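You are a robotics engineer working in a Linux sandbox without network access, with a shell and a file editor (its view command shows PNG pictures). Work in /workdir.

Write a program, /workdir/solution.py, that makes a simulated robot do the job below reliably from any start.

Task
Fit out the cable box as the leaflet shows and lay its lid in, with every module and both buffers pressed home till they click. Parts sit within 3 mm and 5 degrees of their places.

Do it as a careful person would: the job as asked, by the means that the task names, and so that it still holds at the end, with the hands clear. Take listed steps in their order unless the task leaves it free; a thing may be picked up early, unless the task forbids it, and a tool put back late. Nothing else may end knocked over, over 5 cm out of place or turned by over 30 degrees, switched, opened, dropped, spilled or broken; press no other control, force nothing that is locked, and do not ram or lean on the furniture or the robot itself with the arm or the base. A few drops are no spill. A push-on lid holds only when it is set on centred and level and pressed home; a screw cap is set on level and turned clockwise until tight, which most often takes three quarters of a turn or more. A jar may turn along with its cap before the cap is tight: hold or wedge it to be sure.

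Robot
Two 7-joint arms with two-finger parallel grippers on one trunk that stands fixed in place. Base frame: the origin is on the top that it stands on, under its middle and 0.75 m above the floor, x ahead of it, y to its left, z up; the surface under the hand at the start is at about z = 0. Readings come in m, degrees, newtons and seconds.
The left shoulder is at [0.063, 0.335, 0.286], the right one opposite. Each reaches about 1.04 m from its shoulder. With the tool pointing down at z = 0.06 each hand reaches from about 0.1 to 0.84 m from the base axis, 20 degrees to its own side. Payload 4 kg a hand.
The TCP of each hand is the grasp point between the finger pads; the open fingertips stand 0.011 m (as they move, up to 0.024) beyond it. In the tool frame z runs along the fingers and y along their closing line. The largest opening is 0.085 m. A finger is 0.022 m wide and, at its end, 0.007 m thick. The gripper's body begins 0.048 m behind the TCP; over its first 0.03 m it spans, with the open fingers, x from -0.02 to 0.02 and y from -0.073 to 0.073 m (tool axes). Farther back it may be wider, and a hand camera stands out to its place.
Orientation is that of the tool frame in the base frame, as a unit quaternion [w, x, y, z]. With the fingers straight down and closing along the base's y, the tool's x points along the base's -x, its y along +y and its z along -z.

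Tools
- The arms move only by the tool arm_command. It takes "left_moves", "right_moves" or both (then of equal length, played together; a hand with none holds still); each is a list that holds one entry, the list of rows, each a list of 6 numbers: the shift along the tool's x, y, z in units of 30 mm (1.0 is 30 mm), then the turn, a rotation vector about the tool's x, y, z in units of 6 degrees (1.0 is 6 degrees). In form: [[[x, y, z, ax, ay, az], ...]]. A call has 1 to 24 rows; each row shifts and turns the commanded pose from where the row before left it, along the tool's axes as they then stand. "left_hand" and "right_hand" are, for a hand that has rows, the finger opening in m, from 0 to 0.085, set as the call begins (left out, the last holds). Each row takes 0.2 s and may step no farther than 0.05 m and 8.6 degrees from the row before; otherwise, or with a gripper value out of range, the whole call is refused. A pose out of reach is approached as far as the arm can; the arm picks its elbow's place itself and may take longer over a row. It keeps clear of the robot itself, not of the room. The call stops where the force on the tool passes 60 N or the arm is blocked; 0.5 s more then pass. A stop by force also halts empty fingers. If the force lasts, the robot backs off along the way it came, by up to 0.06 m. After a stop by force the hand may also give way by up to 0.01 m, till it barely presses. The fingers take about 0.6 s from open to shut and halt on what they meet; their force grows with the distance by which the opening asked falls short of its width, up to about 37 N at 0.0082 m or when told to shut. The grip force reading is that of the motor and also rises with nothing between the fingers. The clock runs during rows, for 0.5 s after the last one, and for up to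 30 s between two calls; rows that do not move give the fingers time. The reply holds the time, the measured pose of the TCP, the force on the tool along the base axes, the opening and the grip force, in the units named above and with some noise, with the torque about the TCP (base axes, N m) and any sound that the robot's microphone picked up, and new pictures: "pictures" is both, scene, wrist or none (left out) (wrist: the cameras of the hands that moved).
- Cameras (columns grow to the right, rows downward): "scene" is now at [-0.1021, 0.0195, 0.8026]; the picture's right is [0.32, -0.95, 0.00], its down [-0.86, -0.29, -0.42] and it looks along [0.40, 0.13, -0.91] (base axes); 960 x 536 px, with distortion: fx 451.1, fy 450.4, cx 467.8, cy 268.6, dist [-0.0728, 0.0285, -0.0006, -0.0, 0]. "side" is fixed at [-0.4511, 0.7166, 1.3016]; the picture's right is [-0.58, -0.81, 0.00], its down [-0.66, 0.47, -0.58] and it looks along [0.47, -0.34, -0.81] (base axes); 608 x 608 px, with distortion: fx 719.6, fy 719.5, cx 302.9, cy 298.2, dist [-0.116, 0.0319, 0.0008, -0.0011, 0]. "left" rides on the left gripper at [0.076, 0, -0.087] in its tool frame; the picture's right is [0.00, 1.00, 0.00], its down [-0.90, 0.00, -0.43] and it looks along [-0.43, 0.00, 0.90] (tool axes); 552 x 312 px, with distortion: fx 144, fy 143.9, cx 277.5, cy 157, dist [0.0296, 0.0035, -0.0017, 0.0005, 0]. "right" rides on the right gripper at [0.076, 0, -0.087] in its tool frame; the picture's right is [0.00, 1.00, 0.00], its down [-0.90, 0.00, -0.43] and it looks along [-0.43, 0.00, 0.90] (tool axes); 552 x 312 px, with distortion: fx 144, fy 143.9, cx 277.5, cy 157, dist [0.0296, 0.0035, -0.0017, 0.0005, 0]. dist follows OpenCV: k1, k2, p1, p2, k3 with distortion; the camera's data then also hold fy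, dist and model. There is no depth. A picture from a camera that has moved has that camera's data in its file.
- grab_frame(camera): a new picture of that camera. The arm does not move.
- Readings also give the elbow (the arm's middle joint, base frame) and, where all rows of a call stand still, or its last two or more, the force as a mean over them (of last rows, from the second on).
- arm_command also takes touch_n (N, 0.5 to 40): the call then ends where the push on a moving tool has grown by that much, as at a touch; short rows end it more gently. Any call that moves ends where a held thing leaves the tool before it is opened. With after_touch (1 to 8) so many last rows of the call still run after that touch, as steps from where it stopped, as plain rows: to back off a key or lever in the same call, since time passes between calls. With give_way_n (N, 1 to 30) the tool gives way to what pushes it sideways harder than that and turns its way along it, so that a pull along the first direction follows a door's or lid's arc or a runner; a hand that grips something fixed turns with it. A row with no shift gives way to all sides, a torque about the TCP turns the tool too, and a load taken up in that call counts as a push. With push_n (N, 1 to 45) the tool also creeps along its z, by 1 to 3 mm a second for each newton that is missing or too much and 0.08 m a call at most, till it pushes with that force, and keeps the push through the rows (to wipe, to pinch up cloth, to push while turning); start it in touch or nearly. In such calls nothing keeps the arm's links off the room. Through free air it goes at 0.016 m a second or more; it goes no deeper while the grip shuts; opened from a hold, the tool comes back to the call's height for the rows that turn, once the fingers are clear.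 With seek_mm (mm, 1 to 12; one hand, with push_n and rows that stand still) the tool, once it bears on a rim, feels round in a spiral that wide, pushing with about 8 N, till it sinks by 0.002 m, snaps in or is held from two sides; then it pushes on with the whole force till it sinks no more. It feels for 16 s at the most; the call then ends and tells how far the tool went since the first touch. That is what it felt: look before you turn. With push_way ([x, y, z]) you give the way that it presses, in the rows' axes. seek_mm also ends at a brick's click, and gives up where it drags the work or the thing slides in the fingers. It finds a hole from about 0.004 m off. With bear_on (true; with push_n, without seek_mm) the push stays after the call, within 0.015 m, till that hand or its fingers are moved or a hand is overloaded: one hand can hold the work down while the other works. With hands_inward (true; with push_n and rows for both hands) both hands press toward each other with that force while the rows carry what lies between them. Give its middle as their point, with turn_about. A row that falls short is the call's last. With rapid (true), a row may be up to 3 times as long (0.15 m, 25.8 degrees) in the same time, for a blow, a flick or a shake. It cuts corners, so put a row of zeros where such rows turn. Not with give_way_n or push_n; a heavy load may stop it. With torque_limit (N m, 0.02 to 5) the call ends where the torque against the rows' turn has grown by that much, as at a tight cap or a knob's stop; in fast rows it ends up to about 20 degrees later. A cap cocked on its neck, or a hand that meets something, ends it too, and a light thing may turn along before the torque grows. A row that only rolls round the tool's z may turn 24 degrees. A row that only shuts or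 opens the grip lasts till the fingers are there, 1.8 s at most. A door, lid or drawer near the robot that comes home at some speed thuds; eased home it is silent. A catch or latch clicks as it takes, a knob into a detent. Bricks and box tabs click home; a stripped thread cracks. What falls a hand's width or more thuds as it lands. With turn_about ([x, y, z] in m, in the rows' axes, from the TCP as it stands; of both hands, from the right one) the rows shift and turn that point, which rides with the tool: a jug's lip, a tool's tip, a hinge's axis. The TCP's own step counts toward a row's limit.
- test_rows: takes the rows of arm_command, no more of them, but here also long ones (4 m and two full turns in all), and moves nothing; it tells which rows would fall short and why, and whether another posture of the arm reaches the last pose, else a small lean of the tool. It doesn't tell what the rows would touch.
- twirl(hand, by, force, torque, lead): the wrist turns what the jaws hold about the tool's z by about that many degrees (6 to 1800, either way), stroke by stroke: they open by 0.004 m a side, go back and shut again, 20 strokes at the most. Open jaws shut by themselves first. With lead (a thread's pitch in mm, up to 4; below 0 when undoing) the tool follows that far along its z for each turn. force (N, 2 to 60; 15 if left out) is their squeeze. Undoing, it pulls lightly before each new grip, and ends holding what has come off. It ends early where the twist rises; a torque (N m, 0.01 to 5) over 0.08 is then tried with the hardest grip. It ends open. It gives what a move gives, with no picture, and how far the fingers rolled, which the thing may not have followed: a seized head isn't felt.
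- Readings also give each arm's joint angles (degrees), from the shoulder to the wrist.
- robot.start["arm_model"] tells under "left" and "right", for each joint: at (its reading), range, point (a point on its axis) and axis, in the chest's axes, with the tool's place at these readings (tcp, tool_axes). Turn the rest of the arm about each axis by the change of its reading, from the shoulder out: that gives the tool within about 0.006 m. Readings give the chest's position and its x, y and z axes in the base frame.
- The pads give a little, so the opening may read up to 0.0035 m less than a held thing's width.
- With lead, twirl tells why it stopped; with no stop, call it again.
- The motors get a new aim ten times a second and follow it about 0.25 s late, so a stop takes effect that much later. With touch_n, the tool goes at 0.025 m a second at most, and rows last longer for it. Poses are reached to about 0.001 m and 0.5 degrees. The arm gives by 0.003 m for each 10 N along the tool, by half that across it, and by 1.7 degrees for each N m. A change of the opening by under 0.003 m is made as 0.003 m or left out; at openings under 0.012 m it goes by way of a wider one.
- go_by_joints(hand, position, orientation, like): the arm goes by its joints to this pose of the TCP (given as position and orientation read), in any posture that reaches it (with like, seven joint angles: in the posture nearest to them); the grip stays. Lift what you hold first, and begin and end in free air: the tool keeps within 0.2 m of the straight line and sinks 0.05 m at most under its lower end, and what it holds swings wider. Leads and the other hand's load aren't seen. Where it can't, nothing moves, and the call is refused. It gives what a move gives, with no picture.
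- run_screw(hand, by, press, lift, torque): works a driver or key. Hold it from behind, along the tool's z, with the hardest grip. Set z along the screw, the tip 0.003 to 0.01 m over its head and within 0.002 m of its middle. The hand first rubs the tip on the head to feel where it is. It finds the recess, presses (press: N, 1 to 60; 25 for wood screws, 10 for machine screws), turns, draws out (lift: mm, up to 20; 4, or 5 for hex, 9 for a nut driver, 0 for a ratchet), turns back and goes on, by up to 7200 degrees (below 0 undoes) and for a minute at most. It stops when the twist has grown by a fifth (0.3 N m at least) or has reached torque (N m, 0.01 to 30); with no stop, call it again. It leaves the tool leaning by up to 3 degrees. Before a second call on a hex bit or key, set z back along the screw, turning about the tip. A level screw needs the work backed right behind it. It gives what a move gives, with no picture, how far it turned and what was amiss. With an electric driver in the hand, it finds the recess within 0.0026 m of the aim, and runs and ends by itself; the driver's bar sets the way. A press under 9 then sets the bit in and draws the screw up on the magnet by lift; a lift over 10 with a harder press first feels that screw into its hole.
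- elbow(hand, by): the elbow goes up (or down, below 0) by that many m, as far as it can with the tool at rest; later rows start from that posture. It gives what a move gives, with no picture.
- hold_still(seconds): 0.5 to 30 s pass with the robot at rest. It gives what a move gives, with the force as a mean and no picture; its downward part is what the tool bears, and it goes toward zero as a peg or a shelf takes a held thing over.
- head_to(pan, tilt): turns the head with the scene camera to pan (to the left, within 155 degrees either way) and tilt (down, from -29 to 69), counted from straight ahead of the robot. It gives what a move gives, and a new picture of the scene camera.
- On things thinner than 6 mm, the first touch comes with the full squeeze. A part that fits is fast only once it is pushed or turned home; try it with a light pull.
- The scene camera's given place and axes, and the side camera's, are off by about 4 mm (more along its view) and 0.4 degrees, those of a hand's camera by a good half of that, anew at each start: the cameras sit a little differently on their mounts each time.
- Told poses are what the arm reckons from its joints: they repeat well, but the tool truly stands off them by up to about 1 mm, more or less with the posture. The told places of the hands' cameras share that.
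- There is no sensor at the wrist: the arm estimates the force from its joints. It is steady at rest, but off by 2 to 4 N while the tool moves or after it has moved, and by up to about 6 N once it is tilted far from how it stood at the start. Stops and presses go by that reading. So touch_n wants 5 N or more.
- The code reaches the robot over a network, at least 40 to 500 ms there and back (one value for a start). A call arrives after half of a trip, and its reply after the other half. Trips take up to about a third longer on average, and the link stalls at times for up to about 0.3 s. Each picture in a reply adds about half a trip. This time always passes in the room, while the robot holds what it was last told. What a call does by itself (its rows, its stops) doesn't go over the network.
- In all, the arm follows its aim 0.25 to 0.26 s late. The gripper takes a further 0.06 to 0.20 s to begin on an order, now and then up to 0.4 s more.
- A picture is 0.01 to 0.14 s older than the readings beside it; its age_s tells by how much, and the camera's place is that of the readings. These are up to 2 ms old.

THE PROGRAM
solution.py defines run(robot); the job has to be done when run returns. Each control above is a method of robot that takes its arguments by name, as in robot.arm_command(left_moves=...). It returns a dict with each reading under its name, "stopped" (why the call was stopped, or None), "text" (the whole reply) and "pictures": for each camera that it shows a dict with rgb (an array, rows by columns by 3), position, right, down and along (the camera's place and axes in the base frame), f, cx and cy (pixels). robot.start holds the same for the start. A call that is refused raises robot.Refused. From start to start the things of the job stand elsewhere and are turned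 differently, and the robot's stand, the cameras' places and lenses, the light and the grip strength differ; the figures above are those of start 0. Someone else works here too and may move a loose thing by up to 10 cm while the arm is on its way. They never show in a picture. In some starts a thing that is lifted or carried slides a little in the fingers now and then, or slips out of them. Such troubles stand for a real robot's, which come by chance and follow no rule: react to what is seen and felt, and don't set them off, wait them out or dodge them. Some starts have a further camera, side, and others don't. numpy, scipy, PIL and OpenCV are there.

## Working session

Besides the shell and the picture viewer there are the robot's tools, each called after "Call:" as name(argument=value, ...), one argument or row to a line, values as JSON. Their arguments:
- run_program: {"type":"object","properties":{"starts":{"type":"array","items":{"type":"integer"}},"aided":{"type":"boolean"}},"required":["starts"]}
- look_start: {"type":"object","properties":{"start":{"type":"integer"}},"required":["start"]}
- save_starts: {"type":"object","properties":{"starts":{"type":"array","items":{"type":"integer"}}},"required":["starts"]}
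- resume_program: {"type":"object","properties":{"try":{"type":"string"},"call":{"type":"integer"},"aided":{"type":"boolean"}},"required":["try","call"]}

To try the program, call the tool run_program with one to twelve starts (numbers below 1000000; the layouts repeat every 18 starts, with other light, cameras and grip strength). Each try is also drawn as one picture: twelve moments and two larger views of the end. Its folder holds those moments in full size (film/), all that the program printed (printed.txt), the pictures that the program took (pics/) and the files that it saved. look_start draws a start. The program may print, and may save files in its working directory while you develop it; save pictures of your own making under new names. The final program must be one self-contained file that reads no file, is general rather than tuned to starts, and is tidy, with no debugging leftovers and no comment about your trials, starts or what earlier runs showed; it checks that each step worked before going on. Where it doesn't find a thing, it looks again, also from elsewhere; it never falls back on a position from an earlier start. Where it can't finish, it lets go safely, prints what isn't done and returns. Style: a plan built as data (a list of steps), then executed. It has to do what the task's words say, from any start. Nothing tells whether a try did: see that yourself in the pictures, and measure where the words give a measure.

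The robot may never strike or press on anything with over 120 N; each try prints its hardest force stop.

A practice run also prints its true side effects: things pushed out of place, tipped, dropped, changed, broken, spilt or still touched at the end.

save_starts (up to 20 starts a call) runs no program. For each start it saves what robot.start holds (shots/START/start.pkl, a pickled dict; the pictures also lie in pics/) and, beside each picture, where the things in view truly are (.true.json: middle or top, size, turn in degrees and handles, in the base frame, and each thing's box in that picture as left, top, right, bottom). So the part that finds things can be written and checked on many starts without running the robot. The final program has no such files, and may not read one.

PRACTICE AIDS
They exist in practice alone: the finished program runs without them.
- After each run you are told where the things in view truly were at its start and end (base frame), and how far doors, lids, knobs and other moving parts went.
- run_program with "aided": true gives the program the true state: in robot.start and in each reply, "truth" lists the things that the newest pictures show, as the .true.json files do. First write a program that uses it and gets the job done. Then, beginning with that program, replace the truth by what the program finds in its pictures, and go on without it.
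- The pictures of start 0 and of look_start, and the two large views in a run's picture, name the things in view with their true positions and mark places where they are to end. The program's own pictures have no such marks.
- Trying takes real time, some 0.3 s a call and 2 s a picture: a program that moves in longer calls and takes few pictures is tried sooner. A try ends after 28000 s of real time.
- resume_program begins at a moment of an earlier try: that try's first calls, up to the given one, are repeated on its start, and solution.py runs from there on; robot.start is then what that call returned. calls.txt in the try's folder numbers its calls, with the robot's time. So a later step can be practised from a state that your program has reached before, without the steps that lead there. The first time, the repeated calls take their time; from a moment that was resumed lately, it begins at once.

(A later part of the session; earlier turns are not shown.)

```bash
cd /workdir && cat src/10_geometry.py src/20_solids.py src/25_shapes.py
```

```text
"""Fit out the cable box as its leaflet shows and lay the lid in.

Lengths are in metres and angles in degrees; tables of sizes are written in millimetres.
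A pose is a 4 x 4 matrix in the robot's base frame.
"""
import itertools
from collections import defaultdict
from contextlib import contextmanager, suppress
from dataclasses import dataclass, field, replace
from functools import cache, cached_property

import cv2
import numpy as np
from scipy import fft, ndimage
from scipy.sparse.csgraph import dijkstra
from scipy.spatial import KDTree
from scipy.spatial.transform import Rotation

MM = 0.001
HANDS = ("left", "right")


class Trouble(Exception):
    """A piece of work did not go as planned."""


# ---------------------------------------------------------------- poses

def pose(place=(0, 0, 0), axes=None):
    matrix = np.eye(4)
    matrix[:3, 3] = place
    if axes is not None:
        matrix[:3, :3] = axes
    return matrix


def shift(x=0.0, y=0.0, z=0.0):
    return pose((x, y, z))


def turn(x=0.0, y=0.0, z=0.0):
    return pose(axes=cv2.Rodrigues(np.radians([x, y, z]))[0])


def inverse(frame):
    return pose(-frame[:3, :3].T @ frame[:3, 3], frame[:3, :3].T)


def carry(frame, points):
    """Points given in a frame, as seen from outside it."""
    return np.asarray(points) @ frame[:3, :3].T + frame[:3, 3]


def within(frame, points):
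    """Points given outside a frame, as seen from inside it."""
    return (np.asarray(points) - frame[:3, 3]) @ frame[:3, :3]


def raised(frame, height):
    return shift(z=height) @ frame


def twist(first, second):
    """The turn from one pose to another, as a rotation vector in the axes of the first."""
    return Rotation.from_matrix(first[:3, :3].T @ second[:3, :3]).as_rotvec(degrees=True)


def apart(first, second):
    return float(np.linalg.norm(first[:3, 3] - second[:3, 3]))


def partway(first, second, share):
    place = first[:3, 3] + (second[:3, 3] - first[:3, 3]) * share
    return pose(place, (first @ turn(*twist(first, second) * share))[:3, :3])


def between(first, second, step, angle):
    """Poses along the straight way from the first pose (left out) to the second."""
    count = int(np.ceil(max(1, apart(first, second) / step, np.linalg.norm(twist(first, second)) / angle)))
    return [partway(first, second, index / count) for index in range(1, count + 1)]


def heading(vector):
    return float(np.degrees(np.arctan2(vector[1], vector[0])))


def wrapped(angle, period=360.0):
    return (angle + period / 2) % period - period / 2


def ramp(values, low, high):
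    return np.clip((values - low) / (high - low), 0, 1)


def unit(vectors):
    return vectors / (np.linalg.norm(vectors, axis=-1, keepdims=True) + 1e-12)


def spins(axis, angles):
    """Rotation matrices about one axis, for many angles in radians."""
    cross = np.cross(np.eye(3), axis)
    angles = np.asarray(angles)[..., None, None]
    return np.eye(3) + np.sin(angles) * cross + (1 - np.cos(angles)) * (cross @ cross)
# ---------------------------------------------------------------- solids

CORNERS = np.array(list(itertools.product((-1, 1), repeat=3)))


class Solids:
    """A union of boxes, each given as (pose, half sizes, radius by which it is grown and rounded)."""

    def __init__(self, parts=()):
        self.parts = list(parts)

    def __add__(self, other):
        return Solids(self.parts + other.parts)

    def moved(self, frame):
        return Solids((frame @ place, half, radius) for place, half, radius in self.parts)

    def paired(self, axis):
        """These solids together with their mirror image along an axis."""
        flip = np.diag(np.where(np.arange(4) == "xyz".index(axis), -1.0, 1.0))
        return self + Solids((flip @ place @ flip, half, radius) for place, half, radius in self.parts)

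    def gaps(self, points):
        """The distance of each point from the surface, below zero inside."""
        flat = np.reshape(points, (-1, 3)).T
        nearest = np.full(flat.shape[1], np.inf)
        for place, half, radius in self.parts:
            over = np.abs(place[:3, :3].T @ (flat - place[:3, 3:])) - half[:, None]
            gap = np.sqrt((np.maximum(over, 0) ** 2).sum(0)) + np.minimum(over.max(0), 0) - radius
            nearest = np.minimum(nearest, gap)
        return nearest.reshape(np.shape(points)[:-1])

    def reach(self, eye, rays):
        """How far each ray from the eye runs before it enters a solid, in lengths of the ray."""
        flat = np.reshape(rays, (-1, 3)).T
        nearest = np.full(flat.shape[1], np.inf)
        for place, half, radius in self.parts:
            pace = 1 / (place[:3, :3].T @ flat + 1e-12)
            middle, span = -within(place, eye)[:, None] * pace, (half + radius)[:, None] * np.abs(pace)
            enter, leave = (middle - span).max(0), (middle + span).min(0)
            nearest = np.where((enter > 0) & (enter < leave), np.minimum(nearest, enter), nearest)
        return nearest.reshape(np.shape(rays)[:-1])

    def hide(self, eye, points, depth=0.3 * MM):
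        rays = points - eye
        return (1 - self.reach(eye, rays)) * np.linalg.norm(rays, axis=-1) > depth

    def corners(self):
        return np.vstack([carry(place, CORNERS * half) for place, half, _ in self.parts])

    @cached_property
    def balls(self):
        """Balls that fill the solids, as rows of x, y, z and radius."""
        rows = []
        for place, half, radius in self.parts:
            core = half.min()
            spacing = max(1.6 * core + radius, half.max() / 6, 8 * MM)
            steps = [np.linspace(-end, end, 1 + int(np.ceil(2 * end / spacing))) for end in half - core]
            rows += [(*carry(place, centre), core + radius) for centre in itertools.product(*steps)]
            if not radius:
                rows += [(*corner, 0.0) for corner in carry(place, CORNERS * half)]
        return np.array(rows)

    def bottoms(self, places):
        """The height of the lowest point of these solids in each of many poses."""
        return (places[..., 2, :3] @ self.balls[:, :3].T - self.balls[:, 3]).min(-1) + places[..., 2, 3]

    def gaps_to(self, room, places, enough=0.04):
        """The gap between a room and these solids in each of many poses, up to what is enough."""
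        flat = places.reshape(-1, 4, 4)
        centres = self.balls[:, :3] @ flat[:, :3, :3].transpose(0, 2, 1) + flat[:, None, :3, 3]
        lows, highs = (centres - self.balls[:, 3:]).min(1), (centres + self.balls[:, 3:]).max(1)
        nearest = np.full(len(flat), enough)
        for part in room.parts:
            place, half, radius = part
            span = np.abs(place[:3, :3]) @ half + radius
            near = np.maximum(lows - place[:3, 3] - span, place[:3, 3] - span - highs).max(1) < nearest
            if near.any():
                gaps = Solids([part]).gaps(centres[near]) - self.balls[:, 3]
                nearest[near] = np.minimum(nearest[near], gaps.min(1))
        return nearest.reshape(places.shape[:-2])


def extent(*sides):
    """Rows of the low and the high ends of sides in millimetres; a single number n stands for -n to n."""
    return np.array([(-side, side) if np.isscalar(side) else side for side in sides]).T * MM


def block(x, y, z, radius=0):
    low, high = extent(x, y, z)
    return Solids([(pose((low + high) / 2), (high - low) / 2 - radius * MM, radius * MM)])


def rod(start, end, radius):
    way = np.subtract(end, start)
    slope = np.degrees(np.arctan2(np.hypot(*way[:2]), way[2]))
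    place = pose(np.add(start, end) / 2) @ turn(z=heading(way)) @ turn(y=slope)
    return Solids([(place, np.array([0, 0, np.linalg.norm(way) / 2]), radius)])


def drum(radius, z):
    slat = block(radius * np.cos(np.pi / 8), radius * np.sin(np.pi / 8), z)
    return joined(slat.moved(turn(z=angle)) for angle in (0, 45, 90, 135))


def joined(solids):
    return sum(solids, Solids())
# ---------------------------------------------------------------- shapes of the parts

EDGE_STEP = 3 * MM
DOWN = turn(y=180)
ALONG_X, ALONG_Y, ALONG_Z = turn(z=90), turn(), turn(x=90)


def line(start, end, bulge=(0, 0, 0)):
    """Samples of an edge, each a point, a direction and, on a round wall, the wall's normal."""
    way = np.subtract(end, start)
    count = max(1, round(np.linalg.norm(way) / EDGE_STEP))
    return [(start + way * (index + 0.5) / count, unit(way), bulge) for index in range(count)]


def loop(points):
    return [sample for start, end in zip(points, np.roll(points, -1, 0)) for sample in line(start, end)]


def oblong(x, y, z):
    (left, front), (right, back) = extent(x, y)
    return loop([(left, front, z * MM), (right, front, z * MM), (right, back, z * MM), (left, back, z * MM)])


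def spokes(count):
    return spins(np.array([0, 0, 1]), np.arange(count) * 2 * np.pi / count)[:, :, 0]


def ring(radius, z, x=0, y=0):
    return [((spoke * radius + (x, y, z)) * MM, np.cross((0, 0, 1), spoke), (0, 0, 0))
            for spoke in spokes(max(8, round(2 * np.pi * radius * MM / EDGE_STEP)))]


def barrel(radius, z):
    walls = [line((spoke * radius + (0, 0, z[0])) * MM, (spoke * radius + (0, 0, z[1])) * MM, spoke)
             for spoke in spokes(24)]
    return sum(walls, ring(radius, z[0]) + ring(radius, z[1]))


def rims(solids):
    """Samples of the outer edges of a union of boxes."""
    samples = []
    for place, half, _ in solids.parts:
        for first, second in itertools.combinations(CORNERS, 2):
            if (first != second).sum() == 1:
                edge = line(carry(place, first * half), carry(place, second * half))
                around = (CORNERS * (first == second)) @ place[:3, :3].T * 0.2 * MM
                inside = solids.gaps(np.array(edge)[:, :1] + around) < 0
                samples += itertools.compress(edge, inside.sum(1) == 2)
    return samples


@dataclass(eq=False)
class Grasp:
    """The tool's pose in a part's frame. A light grasp squeezes little and reaches as far down as the table allows."""
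    tool: np.ndarray
    width: float
    cost: float
    spares: tuple
    light: bool = False

    @property
    def squeeze(self):
        """By how much the opening asked falls short of the part's width."""
        return 3.2 * MM if self.light else self.width


def fingertip(opening):
    """How far the fingertips stand beyond the TCP."""
    return np.sqrt(0.05715 ** 2 - (opening / 2 - 0.0055) ** 2) - 0.033


@cache
def hand_solids(opening):
    """The gripper and its camera in the tool frame."""
    half, tip = opening / 2 / MM, fingertip(opening) / MM
    joint, knee = np.array([0, half + 26, tip - 51]), np.array([0, 55 + half / 5.3, -60 - half / 1.7])
    finger = (block(11, (half, half + 7), (tip - 37, tip)) + block(7.5, (half + 1, half + 13), (tip - 37, tip - 6.5), 1)
              + block(14, (half, half + 26), (tip - 54, tip - 37), 4)
              + rod((joint + (6, 0, 0)) * MM, (knee + (6, 0, 0)) * MM, 9 * MM).paired("x"))
    return (finger.paired("y") + block(21, 56, (-102, -47), 15) + rod((0, 0, -0.12), (0, 0, -0.31), 0.046)
            + block((-56, -28), 22, (-120, -78), 8) + block((36, 103), 22, (-119, -75), 20)
            + block((28, 80), 48, (-168, -135), 12))


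def pinches(point, closing, width, holds, leans=range(-165, 181, 15), spares=(20, 12, 7), cost=0, light=False):
    """Grasps round a point. A hold tells how far the fingertips reach past it, and how far they lie beside it;
    a spare by how much wider the fingers may open."""
    frame = pose(np.array(point) * MM) @ closing
    return [Grasp(frame @ turn(y=lean) @ DOWN @ turn(z=flip) @ shift(beside * MM, 0, past * MM - fingertip(width * MM)),
                  width * MM, rank, spares, light)
            for rank, (past, beside) in enumerate(holds, cost) for lean in leans for flip in (0, 180)]


def pokes(point, closing=ALONG_Y, width=0):
    """Poses from which to press on a point of a part's top: the fingertips' lowest edge is just over it."""
    frame = pose(np.add(point, (0, 0, 8)) * MM) @ closing
    tips = [frame @ turn(y=lean) @ shift(-np.sign(lean) * 10 * MM, 0, fingertip(width * MM)) for lean in range(-45, 46, 15)]
    return [Grasp(tip @ DOWN @ turn(z=flip), width * MM, 0, (0,)) for tip in tips for flip in (0, 180)]


class Shape:
    """A rigid part. Its x runs along the box, its y to the box's back and its z up from its foot."""

    def __init__(self, solids, edges, grasps=(), rests=(), symmetry=1, presses=()):
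        self.solids, self.edges, self.presses = solids, np.array(edges, float), presses
        self.corners = solids.corners()
        self.middle = (self.corners.min(0) + self.corners.max(0)) / 2
        self.radius = np.linalg.norm(self.corners - self.middle, axis=1).max()
        self.likes = [turn(z=360 * index / symmetry) for index in range(symmetry)]
        self.rests = [self.laid(rest) for rest in rests]
        lying = np.reshape([rest @ like for rest in self.rests for like in self.likes], (-1, 4, 4))
        self.grasps = [grasp for grasp in grasps if hand_solids(grasp.width).bottoms(lying @ grasp.tool).max() > 0]

    def laid(self, attitude):
        """The pose in which the part, turned like this, lies on a table with its middle over the origin."""
        x, y, _ = attitude[:3, :3] @ self.middle
        return pose((-x, -y, -(self.edges[:, 0] @ attitude[2, :3]).min()), attitude[:3, :3])

    def showing(self, eye, edges):
        """Which of the edge samples show from an eye that is given in the part's frame."""
        grazing = np.abs((unit(edges[:, 0] - eye) * edges[:, 2]).sum(1)) < np.sin(np.pi / 24)
        return grazing & ~self.solids.hide(eye, edges[:, 0])

    @cached_property
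    def sketch(self):
        """A few edge samples, directions all round, and which samples show from each direction."""
        edges = self.edges[np.random.default_rng(0).permutation(len(self.edges))[:180]]
        sights = unit(np.array([way for way in itertools.product(range(-4, 5), repeat=3) if 4 in np.abs(way)]))
        return edges, sights, np.array([self.showing(self.middle + sight * (0.2 + self.radius), edges)
                                        for sight in sights])


UPRIGHT, OVERTURNED = turn(), turn(y=180)
ANY_FACE = (UPRIGHT, turn(y=90), turn(x=90), OVERTURNED)


def box_shape():
    walls = (block(160, 62.5, (0, 3)) + block(160, (59.5, 62.5), (3, 58)).paired("y")
             + (block((157, 160), 59.5, (3, 32)) + block((157, 160), (15, 59.5), (32, 58)).paired("y")).paired("x"))
    webs = joined(block(x, (-6.6, 30.6), (3, 24)) for x in ((20.9, 34.1), (75.9, 89.1), (130.9, 140)))
    solids = walls + webs.paired("x") + block(140, (-14, -6.6), (3, 24)) + block(140, (30.6, 38), (3, 24))
    grasps = [grasp for y in (-61, 61) for grasp in pinches((0, y, 45), ALONG_Y, 3, [(15, 0)], range(-45, 46, 15))]
    return Shape(solids, rims(solids) + oblong(30, (-50, -30), 4), grasps, [UPRIGHT])


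def frame_shape():
    rails = (block(152, (-70.3, -52.6), (15, 18)) + block(152, (51.8, 70.3), (15, 18))
             + block(160, (61.4, 70.3), (18, 22)) + block(165, (64, 67), (0, 15)).paired("y"))
    end = (block((152, 167.6), 70.3, (15, 18)) + block((160, 167.6), (-41.6, 70.3), (18, 22))
           + block((152, 167.6), (-70.3, -41.6), (18, 22)) + block((162, 165), (22, 64), (0, 15)).paired("y")
           + block((120.3, 149), (-55, -25.3), (0, 5.7)))
    solids = rails + end.paired("x")
    grasps = [grasp for y, cost in ((61.2, 0), (-61.4, 4))
              for grasp in pinches((0, y, 18), ALONG_Y, 17.5, [(14, 0), (8, 0)], range(-45, 46, 15), cost=cost)]
    return Shape(solids, rims(solids) + ring(3, 5.7, -130, -35) + ring(3, 5.7, 130, -35), grasps, [UPRIGHT], 1,
                 pokes((0, 71, 22)))


def lid_shape():
    solids = block(159, 50.5, (0, 3)) + block(35, 3, (3, 18))
    grasps = pinches((0, 0, 12), ALONG_Y, 6.5, [(7, 0), (3.5, 0), (1, 0), (-1, 0)], range(-45, 46, 15))
    return Shape(solids, rims(solids), grasps, [UPRIGHT], 2, pokes((0, 0, 18)))


def module_shape(span):
    """A module, which is pressed with the fingers so far apart."""
    solids = block(20.3, 18.3, (0, 17)) + block(22.3, 22.3, (17, 33))
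    grasps = (pinches((0, 0, 27), ALONG_Y, 45, [(7, 0), (3, 0)]) + pinches((0, 0, 27), ALONG_X, 45, [(7, 0), (3, 0)])
              + pinches((0, 0, 5), ALONG_Y, 36.6, [(4, 0)], range(135, 226, 15))
              + pinches((0, 0, 5), ALONG_X, 40.6, [(4, 0)], range(135, 226, 15))
              + pinches((0, 0, 16.5), ALONG_Z, 33, [(-8, 0)], cost=3))
    presses = pokes((0, 0, 33), ALONG_X, span) + pokes((0, 0, 33)) * (not span)
    return Shape(solids, rims(solids), grasps, ANY_FACE, 2, presses)


def grommet_shape():
    """A grommet, which bows and springs away if it is pinched across its width by only one of its plates."""
    solids = block((1.75, 5.8), 18.9, (0, 30)).paired("x") + block(1.75, 14.6, (4, 30))
    grasps = (pinches((0, 0, 22), ALONG_X, 12, [(7, 0), (3, 0)])
              + pinches((0, 0, 8), ALONG_X, 12, [(7, 0)], range(135, 226, 15))
              + pinches((0, 13, 15), ALONG_X, 12, [(7, 0), (1, 0)], range(45, 136, 15), cost=2)
              + pinches((0, 0, 15), ALONG_Y, 38, [(4.5, 0)], spares=(9,), cost=4, light=True)
              + pinches((0, 0, 15), ALONG_Z, 29.7, [(4.5, 0), (1.5, 0), (-1, 0), (-4.5, 0)], spares=(9,), light=True))
    return Shape(solids, rims(solids), grasps, ANY_FACE, 2, pokes((0, 0, 30), ALONG_X))


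def grommet_contrasts():
    """Pairs of a paler and a darker point: on the ring of each face, and across the groove in the foot."""
    rings = [[(x, 9.3 * y, 16.3 + 9.3 * z), (x, 9.3 * y, 13.3 + 9.3 * z)] for x in (-5.8, 5.8) for y, z, _ in spokes(24)]
    groove = [[(x, y, 0), (0, y, 0)] for x in (-3.8, 3.8) for y in range(-12, 13, 3)]
    return np.array(rings + groove) * MM


BUFFER_DRUMS = ((2.75, (0, 6.3)), (6.4, (6.3, 18)))


def buffer_shape():
    grasps = (pinches((0, 0, 13.8), ALONG_Y, 12.5, [(2, 6)], [30])
              + pinches((0, 0, 12), ALONG_Y, 12.5, [(4.5, 0), (3, 6), (3, -6)], range(45, 181, 15))
              + pinches((0, 0, 9), ALONG_Z, 18, [(4.5, 0), (3, 7), (3, -7)], [90], cost=2))
    for skew, middle, width in ((22, 12, 16), (72, 9, 19.5)):
        for closing in (turn(x=skew), turn(x=-skew)):
            grasps += pinches((0, 0, middle), closing, width, [(4.5, 0), (3, 6), (3, -6)], range(45, 136, 15), cost=4)
    return Shape(joined(drum(*size) for size in BUFFER_DRUMS), sum((barrel(*size) for size in BUFFER_DRUMS), []),
                 grasps, [turn(y=90), OVERTURNED], 24, pokes((0, 0, 18)))


def holder_shape():
    solids = block(45, 18, (0, 12))
    return Shape(solids, rims(solids), rests=[UPRIGHT, turn(x=90)], symmetry=2)


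@dataclass(eq=False)
class Kind:
    name: str
    shape: Shape
    colour: str = None
    marks: list = ()
    twin: np.ndarray = None


MODULE, QUARTER = module_shape(0), turn(z=90)
BOX = Kind("box", box_shape())
FRAME = Kind("frame", frame_shape())
LID = Kind("lid", lid_shape())
SWITCH = Kind("switch", module_shape(22), "red", oblong(10, 15.5, 33), QUARTER)
SOCKET = Kind("socket", MODULE, "black", oblong(2, (15.7, 19.7), 33) + oblong(2, (-19.7, -15.7), 33), QUARTER)
CHARGER = Kind("charger", MODULE, "blue", oblong(7, (5.2, 11.2), 33) + oblong(7, (-11.2, -5.2), 33), QUARTER)
DATA = Kind("data module", MODULE, "white", oblong(6.5, 5.25, 33), QUARTER)
GROMMET = Kind("grommet", grommet_shape(), "black", grommet_contrasts(), raised(OVERTURNED, 30 * MM))
BUFFER = Kind("buffer", buffer_shape(), "pale")
HOLDER = Kind("buffer holder", holder_shape(), "wood")
```

```bash
cd /workdir && cat src/30_view.py src/35_fit.py src/40_chain.py src/45_planner.py
```

```text
# ---------------------------------------------------------------- pictures

DEPTH_STEP = 4


class View:
    """One picture, with its camera's place and with the robot as it stood in it."""

    def __init__(self, camera, picture, mounts, robot):
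        self.camera, self.rgb, self.mounts = camera, picture["rgb"], mounts
        self.told = pose(picture["position"], np.transpose([picture["right"], picture["down"], picture["along"]]))
        self.focal = np.array([picture["f"], picture.get("fy", picture["f"])])
        self.centre = np.array([picture["cx"], picture["cy"]])
        self.distortion = np.array(picture.get("dist", np.zeros(5)), float)
        self.robot = Solids((place, half, radius + MM) for place, half, radius in robot.parts)

    @property
    def place(self):
        return self.told @ self.mounts[self.camera]

    @property
    def eye(self):
        return self.place[:3, 3]

    def pixels(self, points):
        x, y, depth = np.moveaxis(within(self.place, points).astype(np.float32), -1, 0)
        depth = np.maximum(depth, 1e-6)
        x, y = np.clip(x / depth, -4, 4), np.clip(y / depth, -4, 4)
        k1, k2, p1, p2, k3, fx, fy, cx, cy = np.concatenate([self.distortion, self.focal, self.centre]).tolist()
        square = x * x + y * y
        scale = 1 + square * (k1 + square * (k2 + square * k3)) + 2 * (p1 * y + p2 * x)
        return np.stack([fx * (x * scale + p2 * square) + cx, fy * (y * scale + p1 * square) + cy], -1)

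    def grain(self, points):
        """The size of a pixel at these points."""
        return np.linalg.norm(np.asarray(points) - self.eye, axis=-1) / self.focal[0]

    def depths(self, solids):
        """A coarse picture of the distance to the solids."""
        rows, columns = np.mgrid[:self.rgb.shape[0]:DEPTH_STEP, :self.rgb.shape[1]:DEPTH_STEP]
        bent = (np.stack([columns, rows], -1) - self.centre) / self.focal
        straight = cv2.undistortPoints(bent.reshape(-1, 1, 2), np.eye(3), self.distortion).reshape(bent.shape)
        rays = unit(np.dstack([straight, np.ones(rows.shape)])) @ self.place[:3, :3].T
        depths = np.minimum(solids.reach(self.eye, rays), 9).astype(np.float32)
        depths[[0, -1]] = depths[:, [0, -1]] = 0
        return depths

    @cached_property
    def robot_depths(self):
        return cv2.erode(self.depths(self.robot), np.ones((3, 3)))

    def frames(self, points):
        pixels = self.pixels(points)
        return ((pixels > 4) & (pixels < np.array(self.rgb.shape[1::-1]) - 5)).all(-1)

    def sees(self, points, depths=None, pixels=None):
        """Whether the points lie in the picture, and before the robot or whatever the depths show."""
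        depths = self.robot_depths if depths is None else depths
        pixels = self.pixels(points) if pixels is None else pixels
        return ((points - self.eye) ** 2).sum(-1) < sample(depths, pixels / DEPTH_STEP, cv2.INTER_NEAREST) ** 2

    def shades(self):
        return np.log(cv2.GaussianBlur(self.rgb.astype(np.float32), (0, 0), 0.7) + 12)

    @cached_property
    def ridges(self):
        return ridges(self.shades())

    @cached_property
    def noise(self):
        """The step in colour that the picture's grain alone may bring about."""
        smooth = cv2.blur(self.rgb.astype(np.float32), (1, 3))
        return 2 + 2 * float(np.percentile(np.linalg.norm(smooth[:, 2:] - smooth[:, :-2], axis=2), 35))


def ridges(shades, counted=Ellipsis):
    """The edges in a picture: at each pixel a vector up to 1 long, at twice the angle of the edge."""
    across, down = cv2.Scharr(shades, -1, 1, 0), cv2.Scharr(shades, -1, 0, 1)
    energy = (across ** 2 + down ** 2).sum(2)
    level = cv2.dilate(energy, np.ones((3, 3))) + 5 * np.percentile(energy[counted], 40) + 0.3
    return np.dstack([(down ** 2 - across ** 2).sum(2) / level, -2 * (across * down).sum(2) / level])


def sample(image, pixels, mode=cv2.INTER_LINEAR):
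    grid = np.asarray(pixels, np.float32).reshape(len(pixels), -1, 2)
    return cv2.remap(image, grid, None, mode).reshape(np.shape(pixels)[:-1] + image.shape[2:])


def as_complex(pairs):
    return pairs[..., 0] + 1j * pairs[..., 1]


class Chart:
    """A level grid over the table, on which many views are laid together."""

    def __init__(self, frame, x, y, cell):
        self.frame, self.cell = frame, cell
        self.grid = carry(frame, np.stack(np.meshgrid(np.arange(*x, cell), np.arange(*y, cell), 0.0), -1)[:, :, 0])

    def points(self, height):
        return self.grid * (1, 1, 0) + (0, 0, height)

    def sweep(self, layers, turning, step):
        """For each heading, the level pose at which a pattern fits best; the best of them come first.

        A layer is a map, the pattern's points in it and their values. Values turn `turning` times with the pattern.
        """
        size = self.grid.shape[:2]
        padded = [fft.next_fast_len(side + int(0.25 / self.cell)) for side in size]
        spectra = [fft.fft2(values.astype(np.complex64), padded) for values, _, _ in layers]
        found = []
        for yaw in np.arange(0, 360, step):
            total = 0
            for spectrum, (_, points, values) in zip(spectra, layers):
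                columns, rows, _ = np.round(carry(turn(z=yaw), points) / self.cell).astype(int).T
                pattern = np.zeros(padded, np.complex64)
                np.add.at(pattern, (rows, columns), values * np.exp(1j * turning * np.radians(yaw)))
                total = total + spectrum * fft.fft2(pattern).conj()
            scores = fft.ifft2(total).real[:size[0], :size[1]]
            cell = np.unravel_index(scores.argmax(), size)
            found.append((scores[cell], pose(self.grid[cell] * (1, 1, 0), (self.frame @ turn(z=yaw))[:3, :3])))
        return [place for _, place in sorted(found, key=lambda entry: -entry[0])]
# ---------------------------------------------------------------- fitting shapes to the edges in pictures

CAMERA_PLAY = np.array([3 * MM] * 3 + [np.radians(0.4)] * 3)
# How many pixels off an edge is looked for, round by round.
FINE, WIDE = (2, 1.5, 1.5), (6, 5, 4, 3, 2, 1.5, 1.5)


def play(shifts, turns, frame=pose()):
    """How far a pose may give along and about the axes of a frame, in millimetres and degrees."""
    return np.kron(np.eye(2), frame[:3, :3]) * np.concatenate([np.multiply(shifts, MM), np.radians(turns)])


STEADY, LEVEL, FREE = play((1, 1, 0), (0, 0, 1)), play((10, 10, 0), (0, 0, 10)), play((10, 10, 10), (10, 10, 10))


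def nudged(place, pivot, change):
    return pose(pivot + change[:3]) @ turn(*np.degrees(change[3:])) @ pose(-pivot) @ place


class Sighting:
    """The edges of a part that one view should show."""

    def __init__(self, shape, place, view, blinds):
        points = carry(place, shape.edges[:, 0])
        shown = view.frames(points)
        shown[shown] = shape.showing(within(place, view.eye), shape.edges[shown])
        shown[shown] = ~(blinds.hide(view.eye, points[shown], 2 * MM) | view.robot.hide(view.eye, points[shown]))
        self.view, self.edges = view, shape.edges[shown]

    def measure(self, place, reach):
        """For each edge sample: its point, the pixels by which a metre's shift moves it across, the pixels by
        which the picture's edge lies off it, its weight, and how clear that edge is."""
        points = carry(place, self.edges[:, 0])
        pixels = self.view.pixels(points)
        slopes = (self.view.pixels(points[:, None] + np.eye(3) * MM) - pixels[:, None]) / MM
        stretch = np.einsum("ni,nij->nj", self.edges[:, 1] @ place[:3, :3].T, slopes) * EDGE_STEP
        along = unit(stretch)
        across = along[:, ::-1] * (-1, 1)
        misses, clear = self.nearest_edges(pixels, along, across, reach)
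        weights = np.minimum(np.linalg.norm(stretch, axis=1) / 3, 1)
        pairs = KDTree(pixels).query_pairs(4, output_type="ndarray").T
        spacing = np.abs(((pixels[pairs[0]] - pixels[pairs[1]]) * across[pairs[0]]).sum(1))
        parallel = np.abs((along[pairs[0]] * along[pairs[1]]).sum(1)) > 0.95
        weights[pairs[:, parallel & (spacing > 0.6) & (spacing < 3)]] *= 0.25
        return points, np.einsum("nij,nj->ni", slopes, across), misses, weights, clear

    def nearest_edges(self, pixels, along, across, reach):
        steps = np.arange(-reach - 1.25, reach + 1.3, 0.5)
        strips = (pixels[:, None, None] + across[:, None, None] * steps[:, None, None]
                  + along[:, None, None] * np.array([-1.2, 0, 1.2])[:, None])
        profiles = sample(self.view.rgb, strips).mean(2)
        rises = np.linalg.norm(profiles[:, 3:] - profiles[:, :-3], axis=2)
        before, rise, after, offsets = rises[:, :-2], rises[:, 1:-1], rises[:, 2:], steps[1:-4] + 0.75
        peaks = rise * ((rise > before) & (rise >= after))
        best = np.arange(len(pixels)), (peaks * np.exp(-(offsets / reach) ** 2)).argmax(1)
        bend = np.minimum(before - 2 * rise + after, -1e-6)
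        return offsets[best[1]] + ((before - after) / bend)[best] / 4, np.clip(peaks[best] / self.view.noise - 1, 0, 1)


@dataclass(eq=False)
class Guess:
    """A pose of a shape, with the share of its edges that the pictures bear out and how much of them they show."""
    shape: Shape
    place: np.ndarray
    play: np.ndarray
    blinds: Solids
    support: float = 0.0
    shown: float = 0.0
    score: float = 0.0

    @property
    def middle(self):
        return carry(self.place, self.shape.middle)


def adjust(guesses, views, reaches, mounts=None, lift=0.0):
    """Move the guesses onto the edges in the views; with mounts the cameras give too, with lift the table does."""
    cameras = sorted({view.camera for view in views}) if mounts is not None else []
    sightings = [(index, guess, Sighting(guess.shape, guess.place, view, guess.blinds))
                 for index, guess in enumerate(guesses) for view in views]
    sightings = [entry for entry in sightings if len(entry[2].edges) > 3]
    total = np.zeros((len(guesses) + len(cameras) + 1, 6))
    for reach in reaches if sightings else ():
        levers, offsets, trusts, tallies = [], [], [], np.zeros((len(guesses), 2))
        for index, guess, sighting in sightings:
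            points, pulls, misses, weights, clear = sighting.measure(guess.place, reach)
            lever, view = np.zeros((len(points), *total.shape)), sighting.view
            arms = points - carry(guess.place, guess.shape.middle)
            lever[:, index] = np.hstack([pulls, np.cross(arms, pulls)]) @ guess.play
            lever[:, -1, 0] = pulls[:, 2] * lift
            if cameras:
                pulls = pulls @ view.place[:3, :3]
                lever[:, len(guesses) + cameras.index(view.camera)] = -CAMERA_PLAY * np.hstack(
                    [pulls, np.cross(within(view.place, points), pulls)])
            levers.append(lever.reshape(len(points), -1))
            offsets.append(misses)
            trusts.append(weights * clear)
            tallies[index] += (weights * clear * np.exp(-(misses / 1.1) ** 4)).sum(), weights.sum()
        step = robust_step(np.vstack(levers), np.concatenate(offsets), np.concatenate(trusts), total.ravel(), reach / 3)
        step = step.reshape(total.shape)
        total += step
        for guess, change, (borne, shown) in zip(guesses, step, tallies):
            moved = nudged(guess.place, carry(guess.place, guess.shape.middle), guess.play @ change)
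            guess.place, guess.support, guess.shown = raised(moved, step[-1, 0] * lift), borne / (shown + 1), shown
        for camera, change in zip(cameras, step[len(guesses):]):
            mounts[camera] = mounts[camera] @ nudged(pose(), np.zeros(3), change * CAMERA_PLAY)
    return guesses


def aimed(view, guesses):
    """The turn of a camera by which the edges of the guesses fall best on those in its picture."""
    edges = [(guess.place, Sighting(guess.shape, guess.place, view, guess.blinds).edges) for guess in guesses]
    pixels, ahead = (view.pixels(np.vstack([carry(place, edge[:, 0] + edge[:, 1] * far) for place, edge in edges]))
                     for far in (0, MM))
    if len(pixels) < 100:
        return pose()
    offsets, along = np.array(list(itertools.product(range(-20, 21), repeat=2))), as_complex(ahead - pixels)
    matches = as_complex(sample(view.ridges, pixels + offsets[:, None])) * along.conj() / (along + 1e-6)
    right, down = np.degrees(offsets[matches.real.sum(1).argmax()] / view.focal)
    return turn(x=down, y=-right)


def robust_step(levers, offsets, trusts, so_far, scale):
    """The least-squares step that explains the offsets, heeding far-off ones little and keeping the total small."""
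    step = np.zeros(len(so_far))
    for width in scale * np.array([3, 2, 1, 1]):
        weighted = levers.T * (trusts / (1 + ((offsets - levers @ step) / width) ** 2))
        step = np.linalg.solve(weighted @ levers + np.eye(len(step)), weighted @ offsets - so_far)
    return step


def fit(shape, place, views, freedom, blinds, reaches):
    return adjust([Guess(shape, place, freedom, blinds)], views, reaches)[0]
# ---------------------------------------------------------------- arm kinematics

class Chain:
    """Forward and inverse kinematics of one arm, for many postures at once."""

    def __init__(self, model, chest):
        self.limits = np.array(model["range"], float)
        self.points = carry(chest, model["point"])
        self.axes = unit(np.array(model["axis"]) @ chest[:3, :3].T)
        self.tool = chest @ pose(model["tcp"], Rotation.from_matrix(np.transpose(model["tool_axes"])).as_matrix())
        tools, points, axes = self.forward(-np.array([model["at"]]))
        self.tool, self.points, self.axes = tools[0], points[0], axes[0]
        self.signs = np.sign(self.axes[np.arange(7), [2, 1, 2, 1, 2, 1, 2]])
        self.shoulder = np.append(self.points[0, :2], self.points[1, 2])
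        self.upper, self.fore = np.diff(self.points[[1, 3, 5], 2])
        self.hand = self.tool[2, 3] - self.points[5, 2]

    def forward(self, postures):
        """Tool poses, joint places and joint axes for rows of joint angles."""
        count = len(postures)
        axes, place = np.tile(np.eye(3), (count, 1, 1)), np.zeros((count, 3))
        joints, ways = [], []
        for point, axis, angles in zip(self.points, self.axes, np.radians(postures).T):
            joints.append(axes @ point + place)
            ways.append(axes @ axis)
            axes = axes @ spins(axis, angles)
            place = joints[-1] - axes @ point
        moved = np.tile(np.eye(4), (count, 1, 1))
        moved[:, :3, :3], moved[:, :3, 3] = axes, place
        return moved @ self.tool, np.stack(joints, 1), np.stack(ways, 1)

    def solve(self, tools, swivel=0.0, bend=1):
        """Postures for tool poses with the upper arm rolled by swivel, and how far each is from a joint's end."""
        tools = np.asarray(tools)
        wrist = tools[:, :3, 3] - self.hand * tools[:, :3, 2] - self.shoulder
        fold = ((wrist ** 2).sum(1) - self.upper ** 2 - self.fore ** 2) / (2 * self.upper * self.fore)
        elbow = np.arccos(np.clip(fold, -0.95, 0.995))
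        roll = np.full(len(tools), np.radians(swivel))
        out, aside = self.fore * np.sin(elbow) * np.cos(roll), self.fore * np.sin(elbow) * np.sin(roll)
        along = self.upper + self.fore * np.cos(elbow)
        lean = np.arccos(np.clip(wrist[:, 2] / np.hypot(out, along), -1, 1)) - np.arctan2(out, along)
        swing = np.arctan2(wrist[:, 1], wrist[:, 0]) - np.arctan2(aside, out * np.cos(lean) + along * np.sin(lean))
        postures = np.degrees(np.column_stack([swing, lean, roll, elbow] + [0 * roll] * 3)) * self.signs
        moving = [0, 1, 3]
        for _ in range(4):
            _, joints, ways = self.forward(postures)
            miss = wrist + self.shoulder - joints[:, 5]
            levers = np.cross(ways[:, moving], joints[:, 5:6] - joints[:, moving])
            step = np.linalg.solve(levers @ levers.transpose(0, 2, 1) + 1e-5 * np.eye(3), levers @ miss[..., None])
            postures[:, moving] += np.clip(np.degrees(step[..., 0]), -10, 10)
        straight, joints, _ = self.forward(postures)
        reached = np.linalg.norm(wrist + self.shoulder - joints[:, 5], axis=1) < MM
        rest = self.tool[:3, :3] @ straight[:, :3, :3].transpose(0, 2, 1) @ tools[:, :3, :3] @ self.tool[:3, :3].T
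        postures[:, 4:] = self.signs[4:] * np.degrees(np.column_stack([
            np.arctan2(bend * rest[:, 1, 2], bend * rest[:, 0, 2]),
            bend * np.arccos(np.clip(rest[:, 2, 2], -1, 1)),
            np.arctan2(bend * rest[:, 2, 1], -bend * rest[:, 2, 0])]))
        postures = wrapped(postures)
        return postures, np.where(reached, self.slack(postures), -1.0)

    def slack(self, postures):
        return np.minimum(postures - self.limits[:, 0], self.limits[:, 1] - postures).min(-1)
# ---------------------------------------------------------------- keeping clear of things

MARGIN = 10 * MM
LINK_RADIUS = 0.07
SWIVELS = (0, 25, -25, 50, -50)
ELBOW_UP_FOLDS = ((8, 139, 33), (22, 118, 40), (-8, 130, 58), (8, 90, 82))
UPRIGHT_FOLDS = ((-12, 25, 15), (8, 25, 15))
MAST = (drum(55, (0, 45)) + rod((0, 0, 0), (0, 0, 0.06), 0.042) + block((-112, 82), 32, (82, 102))
        + block((-100, -50), 25, (100, 118)) + rod((0, 0, 0.1), (-0.155, 0, 0.72), 0.024)
        + rod((-0.13, 0, 0.78), (-0.11, 0, 0.85), 0.1))


def link_solids(chain, posture):
    """An arm without its hand."""
    joints = chain.forward(np.array([posture]))[1][0]
    return rod(chain.shoulder, joints[3], 0.06) + rod(joints[3], joints[5], 0.055)


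def foot_solids(chain):
    foot = pose((*chain.shoulder[:2], 0))
    return (rod((0, 0, 0), (0, 0, 0.2), 0.048) + rod((0, 0, 0.22), (0, 0, 0.29), 0.068)
            + block(51, 51, (0, 3)) + block((-62, -30), 28, (0, 110), 8)).moved(foot)


class Clearance:
    """Tells how near one arm, with what it holds, comes to the room, and finds ways through it."""

    def __init__(self, chain, room, floor, hand):
        self.chain, self.room, self.floor, self.hand = chain, room, floor, hand

    def of_hand(self, tools):
        return np.minimum(self.hand.gaps_to(self.room, tools), self.hand.bottoms(tools) - self.floor)

    def of_links(self, postures):
        joints = self.chain.forward(postures)[1]
        centres = np.concatenate([np.linspace(joints[:, 1], joints[:, 3], 9)[4:],
                                  np.linspace(joints[:, 3], joints[:, 5], 7)[1:]])
        return np.minimum(self.room.gaps(centres), centres[..., 2] - self.floor).min(0) - LINK_RADIUS

    def of_arm(self, postures):
        postures = np.asarray(postures)
        return np.minimum(self.of_hand(self.chain.forward(postures)[0]), self.of_links(postures))

    def postures(self, strokes):
        """For each stroke, a row of tool poses, the posture to begin it in and its cost, infinite if out of reach."""
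        chosen, costs = np.zeros((len(strokes), 7)), np.full(len(strokes), np.inf)
        wrists = strokes[..., :3, 3] - self.chain.hand * strokes[..., :3, 2] - self.chain.shoulder
        near = (np.abs(np.linalg.norm(wrists, axis=-1) - 0.485) < 0.245).all(1)
        for swivel, bend in itertools.product(SWIVELS, (1, -1)):
            open_ = np.flatnonzero(near & np.isinf(costs))
            if not len(open_):
                break
            found, slack = self.chain.solve(strokes[open_].reshape(-1, 4, 4), swivel, bend)
            good = (slack > 2) & (found[:, 3] > 20) & (np.abs(found[:, 4]) < 125) & (np.abs(found[:, 5]) > 8)
            good[good] = self.of_links(found[good]) > MARGIN
            cost = np.where(good, 4 / np.maximum(slack, 1) + np.abs(found[:, 6]) / 400 + abs(swivel) / 20, np.inf)
            found = found.reshape(len(open_), -1, 7)
            smooth = np.ptp(found, axis=1).max(1) < 60
            chosen[open_], costs[open_] = found[:, 0], np.where(smooth, cost.reshape(len(open_), -1).max(1), np.inf)
        return chosen, costs

    def passes(self, start, end):
        postures = np.linspace(start, end, 3 + int(np.abs(end - start).max() / 2))
        return all(gaps.min() > min(MARGIN, gaps[0] - MM, max(gaps[-1] - MM, 0))
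                   for gaps in (self.of_links(postures), self.of_hand(self.chain.forward(postures)[0])))

    def waypoints(self, start, goal, strays):
        """Postures by which a route may lead: over its ends, folded ones, and so many strays round each of them."""
        postures = []
        for end in (start, goal):
            tool = self.chain.forward(end[None])[0][0]
            lifted, slack = self.chain.solve([raised(tool, height) for height in (0.04, 0.1, 0.2, 0.3)],
                                             end[2] * self.chain.signs[2], np.sign(end[5] * self.chain.signs[5]))
            postures += list(lifted[slack > 1])
        for swing in np.unique(np.clip(np.add.outer((start[0], goal[0]), (-40, 0, 40)), -170, 170)):
            postures += [folded(swing, fold, roll) for fold in ELBOW_UP_FOLDS + UPRIGHT_FOLDS
                         for roll in (start[6], goal[6])]
        postures = np.vstack([postures, np.random.default_rng(0).normal(np.repeat([start, goal] * 8 + postures, strays, 0), 15)])
        return list(postures[(self.of_arm(postures) > MARGIN) & (self.chain.slack(postures) > 2)])

    def route(self, start, goal, peril=None, strays=0):
        """The shortest and least perilous chain of postures from start to goal whose straight joint moves are clear."""
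        nodes = np.array([start, goal] + self.waypoints(start, goal, strays))
        costs = np.linalg.norm((nodes[:, None] - nodes) * (1, 1, 1, 1, 0.6, 0.6, 0.4), axis=2) + 5
        if peril:
            passing = np.linspace(nodes[:, None], nodes, 9)[1:4:2].reshape(-1, 7)
            perils = peril(self.chain.forward(passing)[0][:, :3, 3]).reshape(2, *costs.shape).mean(0)
            costs *= 1 + (perils + perils.T) / 2
        checked = set()
        while True:
            lengths, previous = dijkstra(costs, indices=1, return_predecessors=True)
            if np.isinf(lengths[0]):
                if strays > 2:
                    raise Trouble("there is no clear way for the arm")
                return self.route(start, goal, peril, strays + 2)
            path = [0]
            while path[-1] != 1:
                path.append(previous[path[-1]])
            for leg in zip(path, path[1:]):
                if leg not in checked and not self.passes(*nodes[list(leg)]):
                    costs[leg] = costs[leg[::-1]] = np.inf
                    break
                checked.add(leg)
            else:
                return nodes[path]


def folded(swing, fold, roll):
    return np.array([swing, fold[0], 0, fold[1], 0, fold[2], roll], float)
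```

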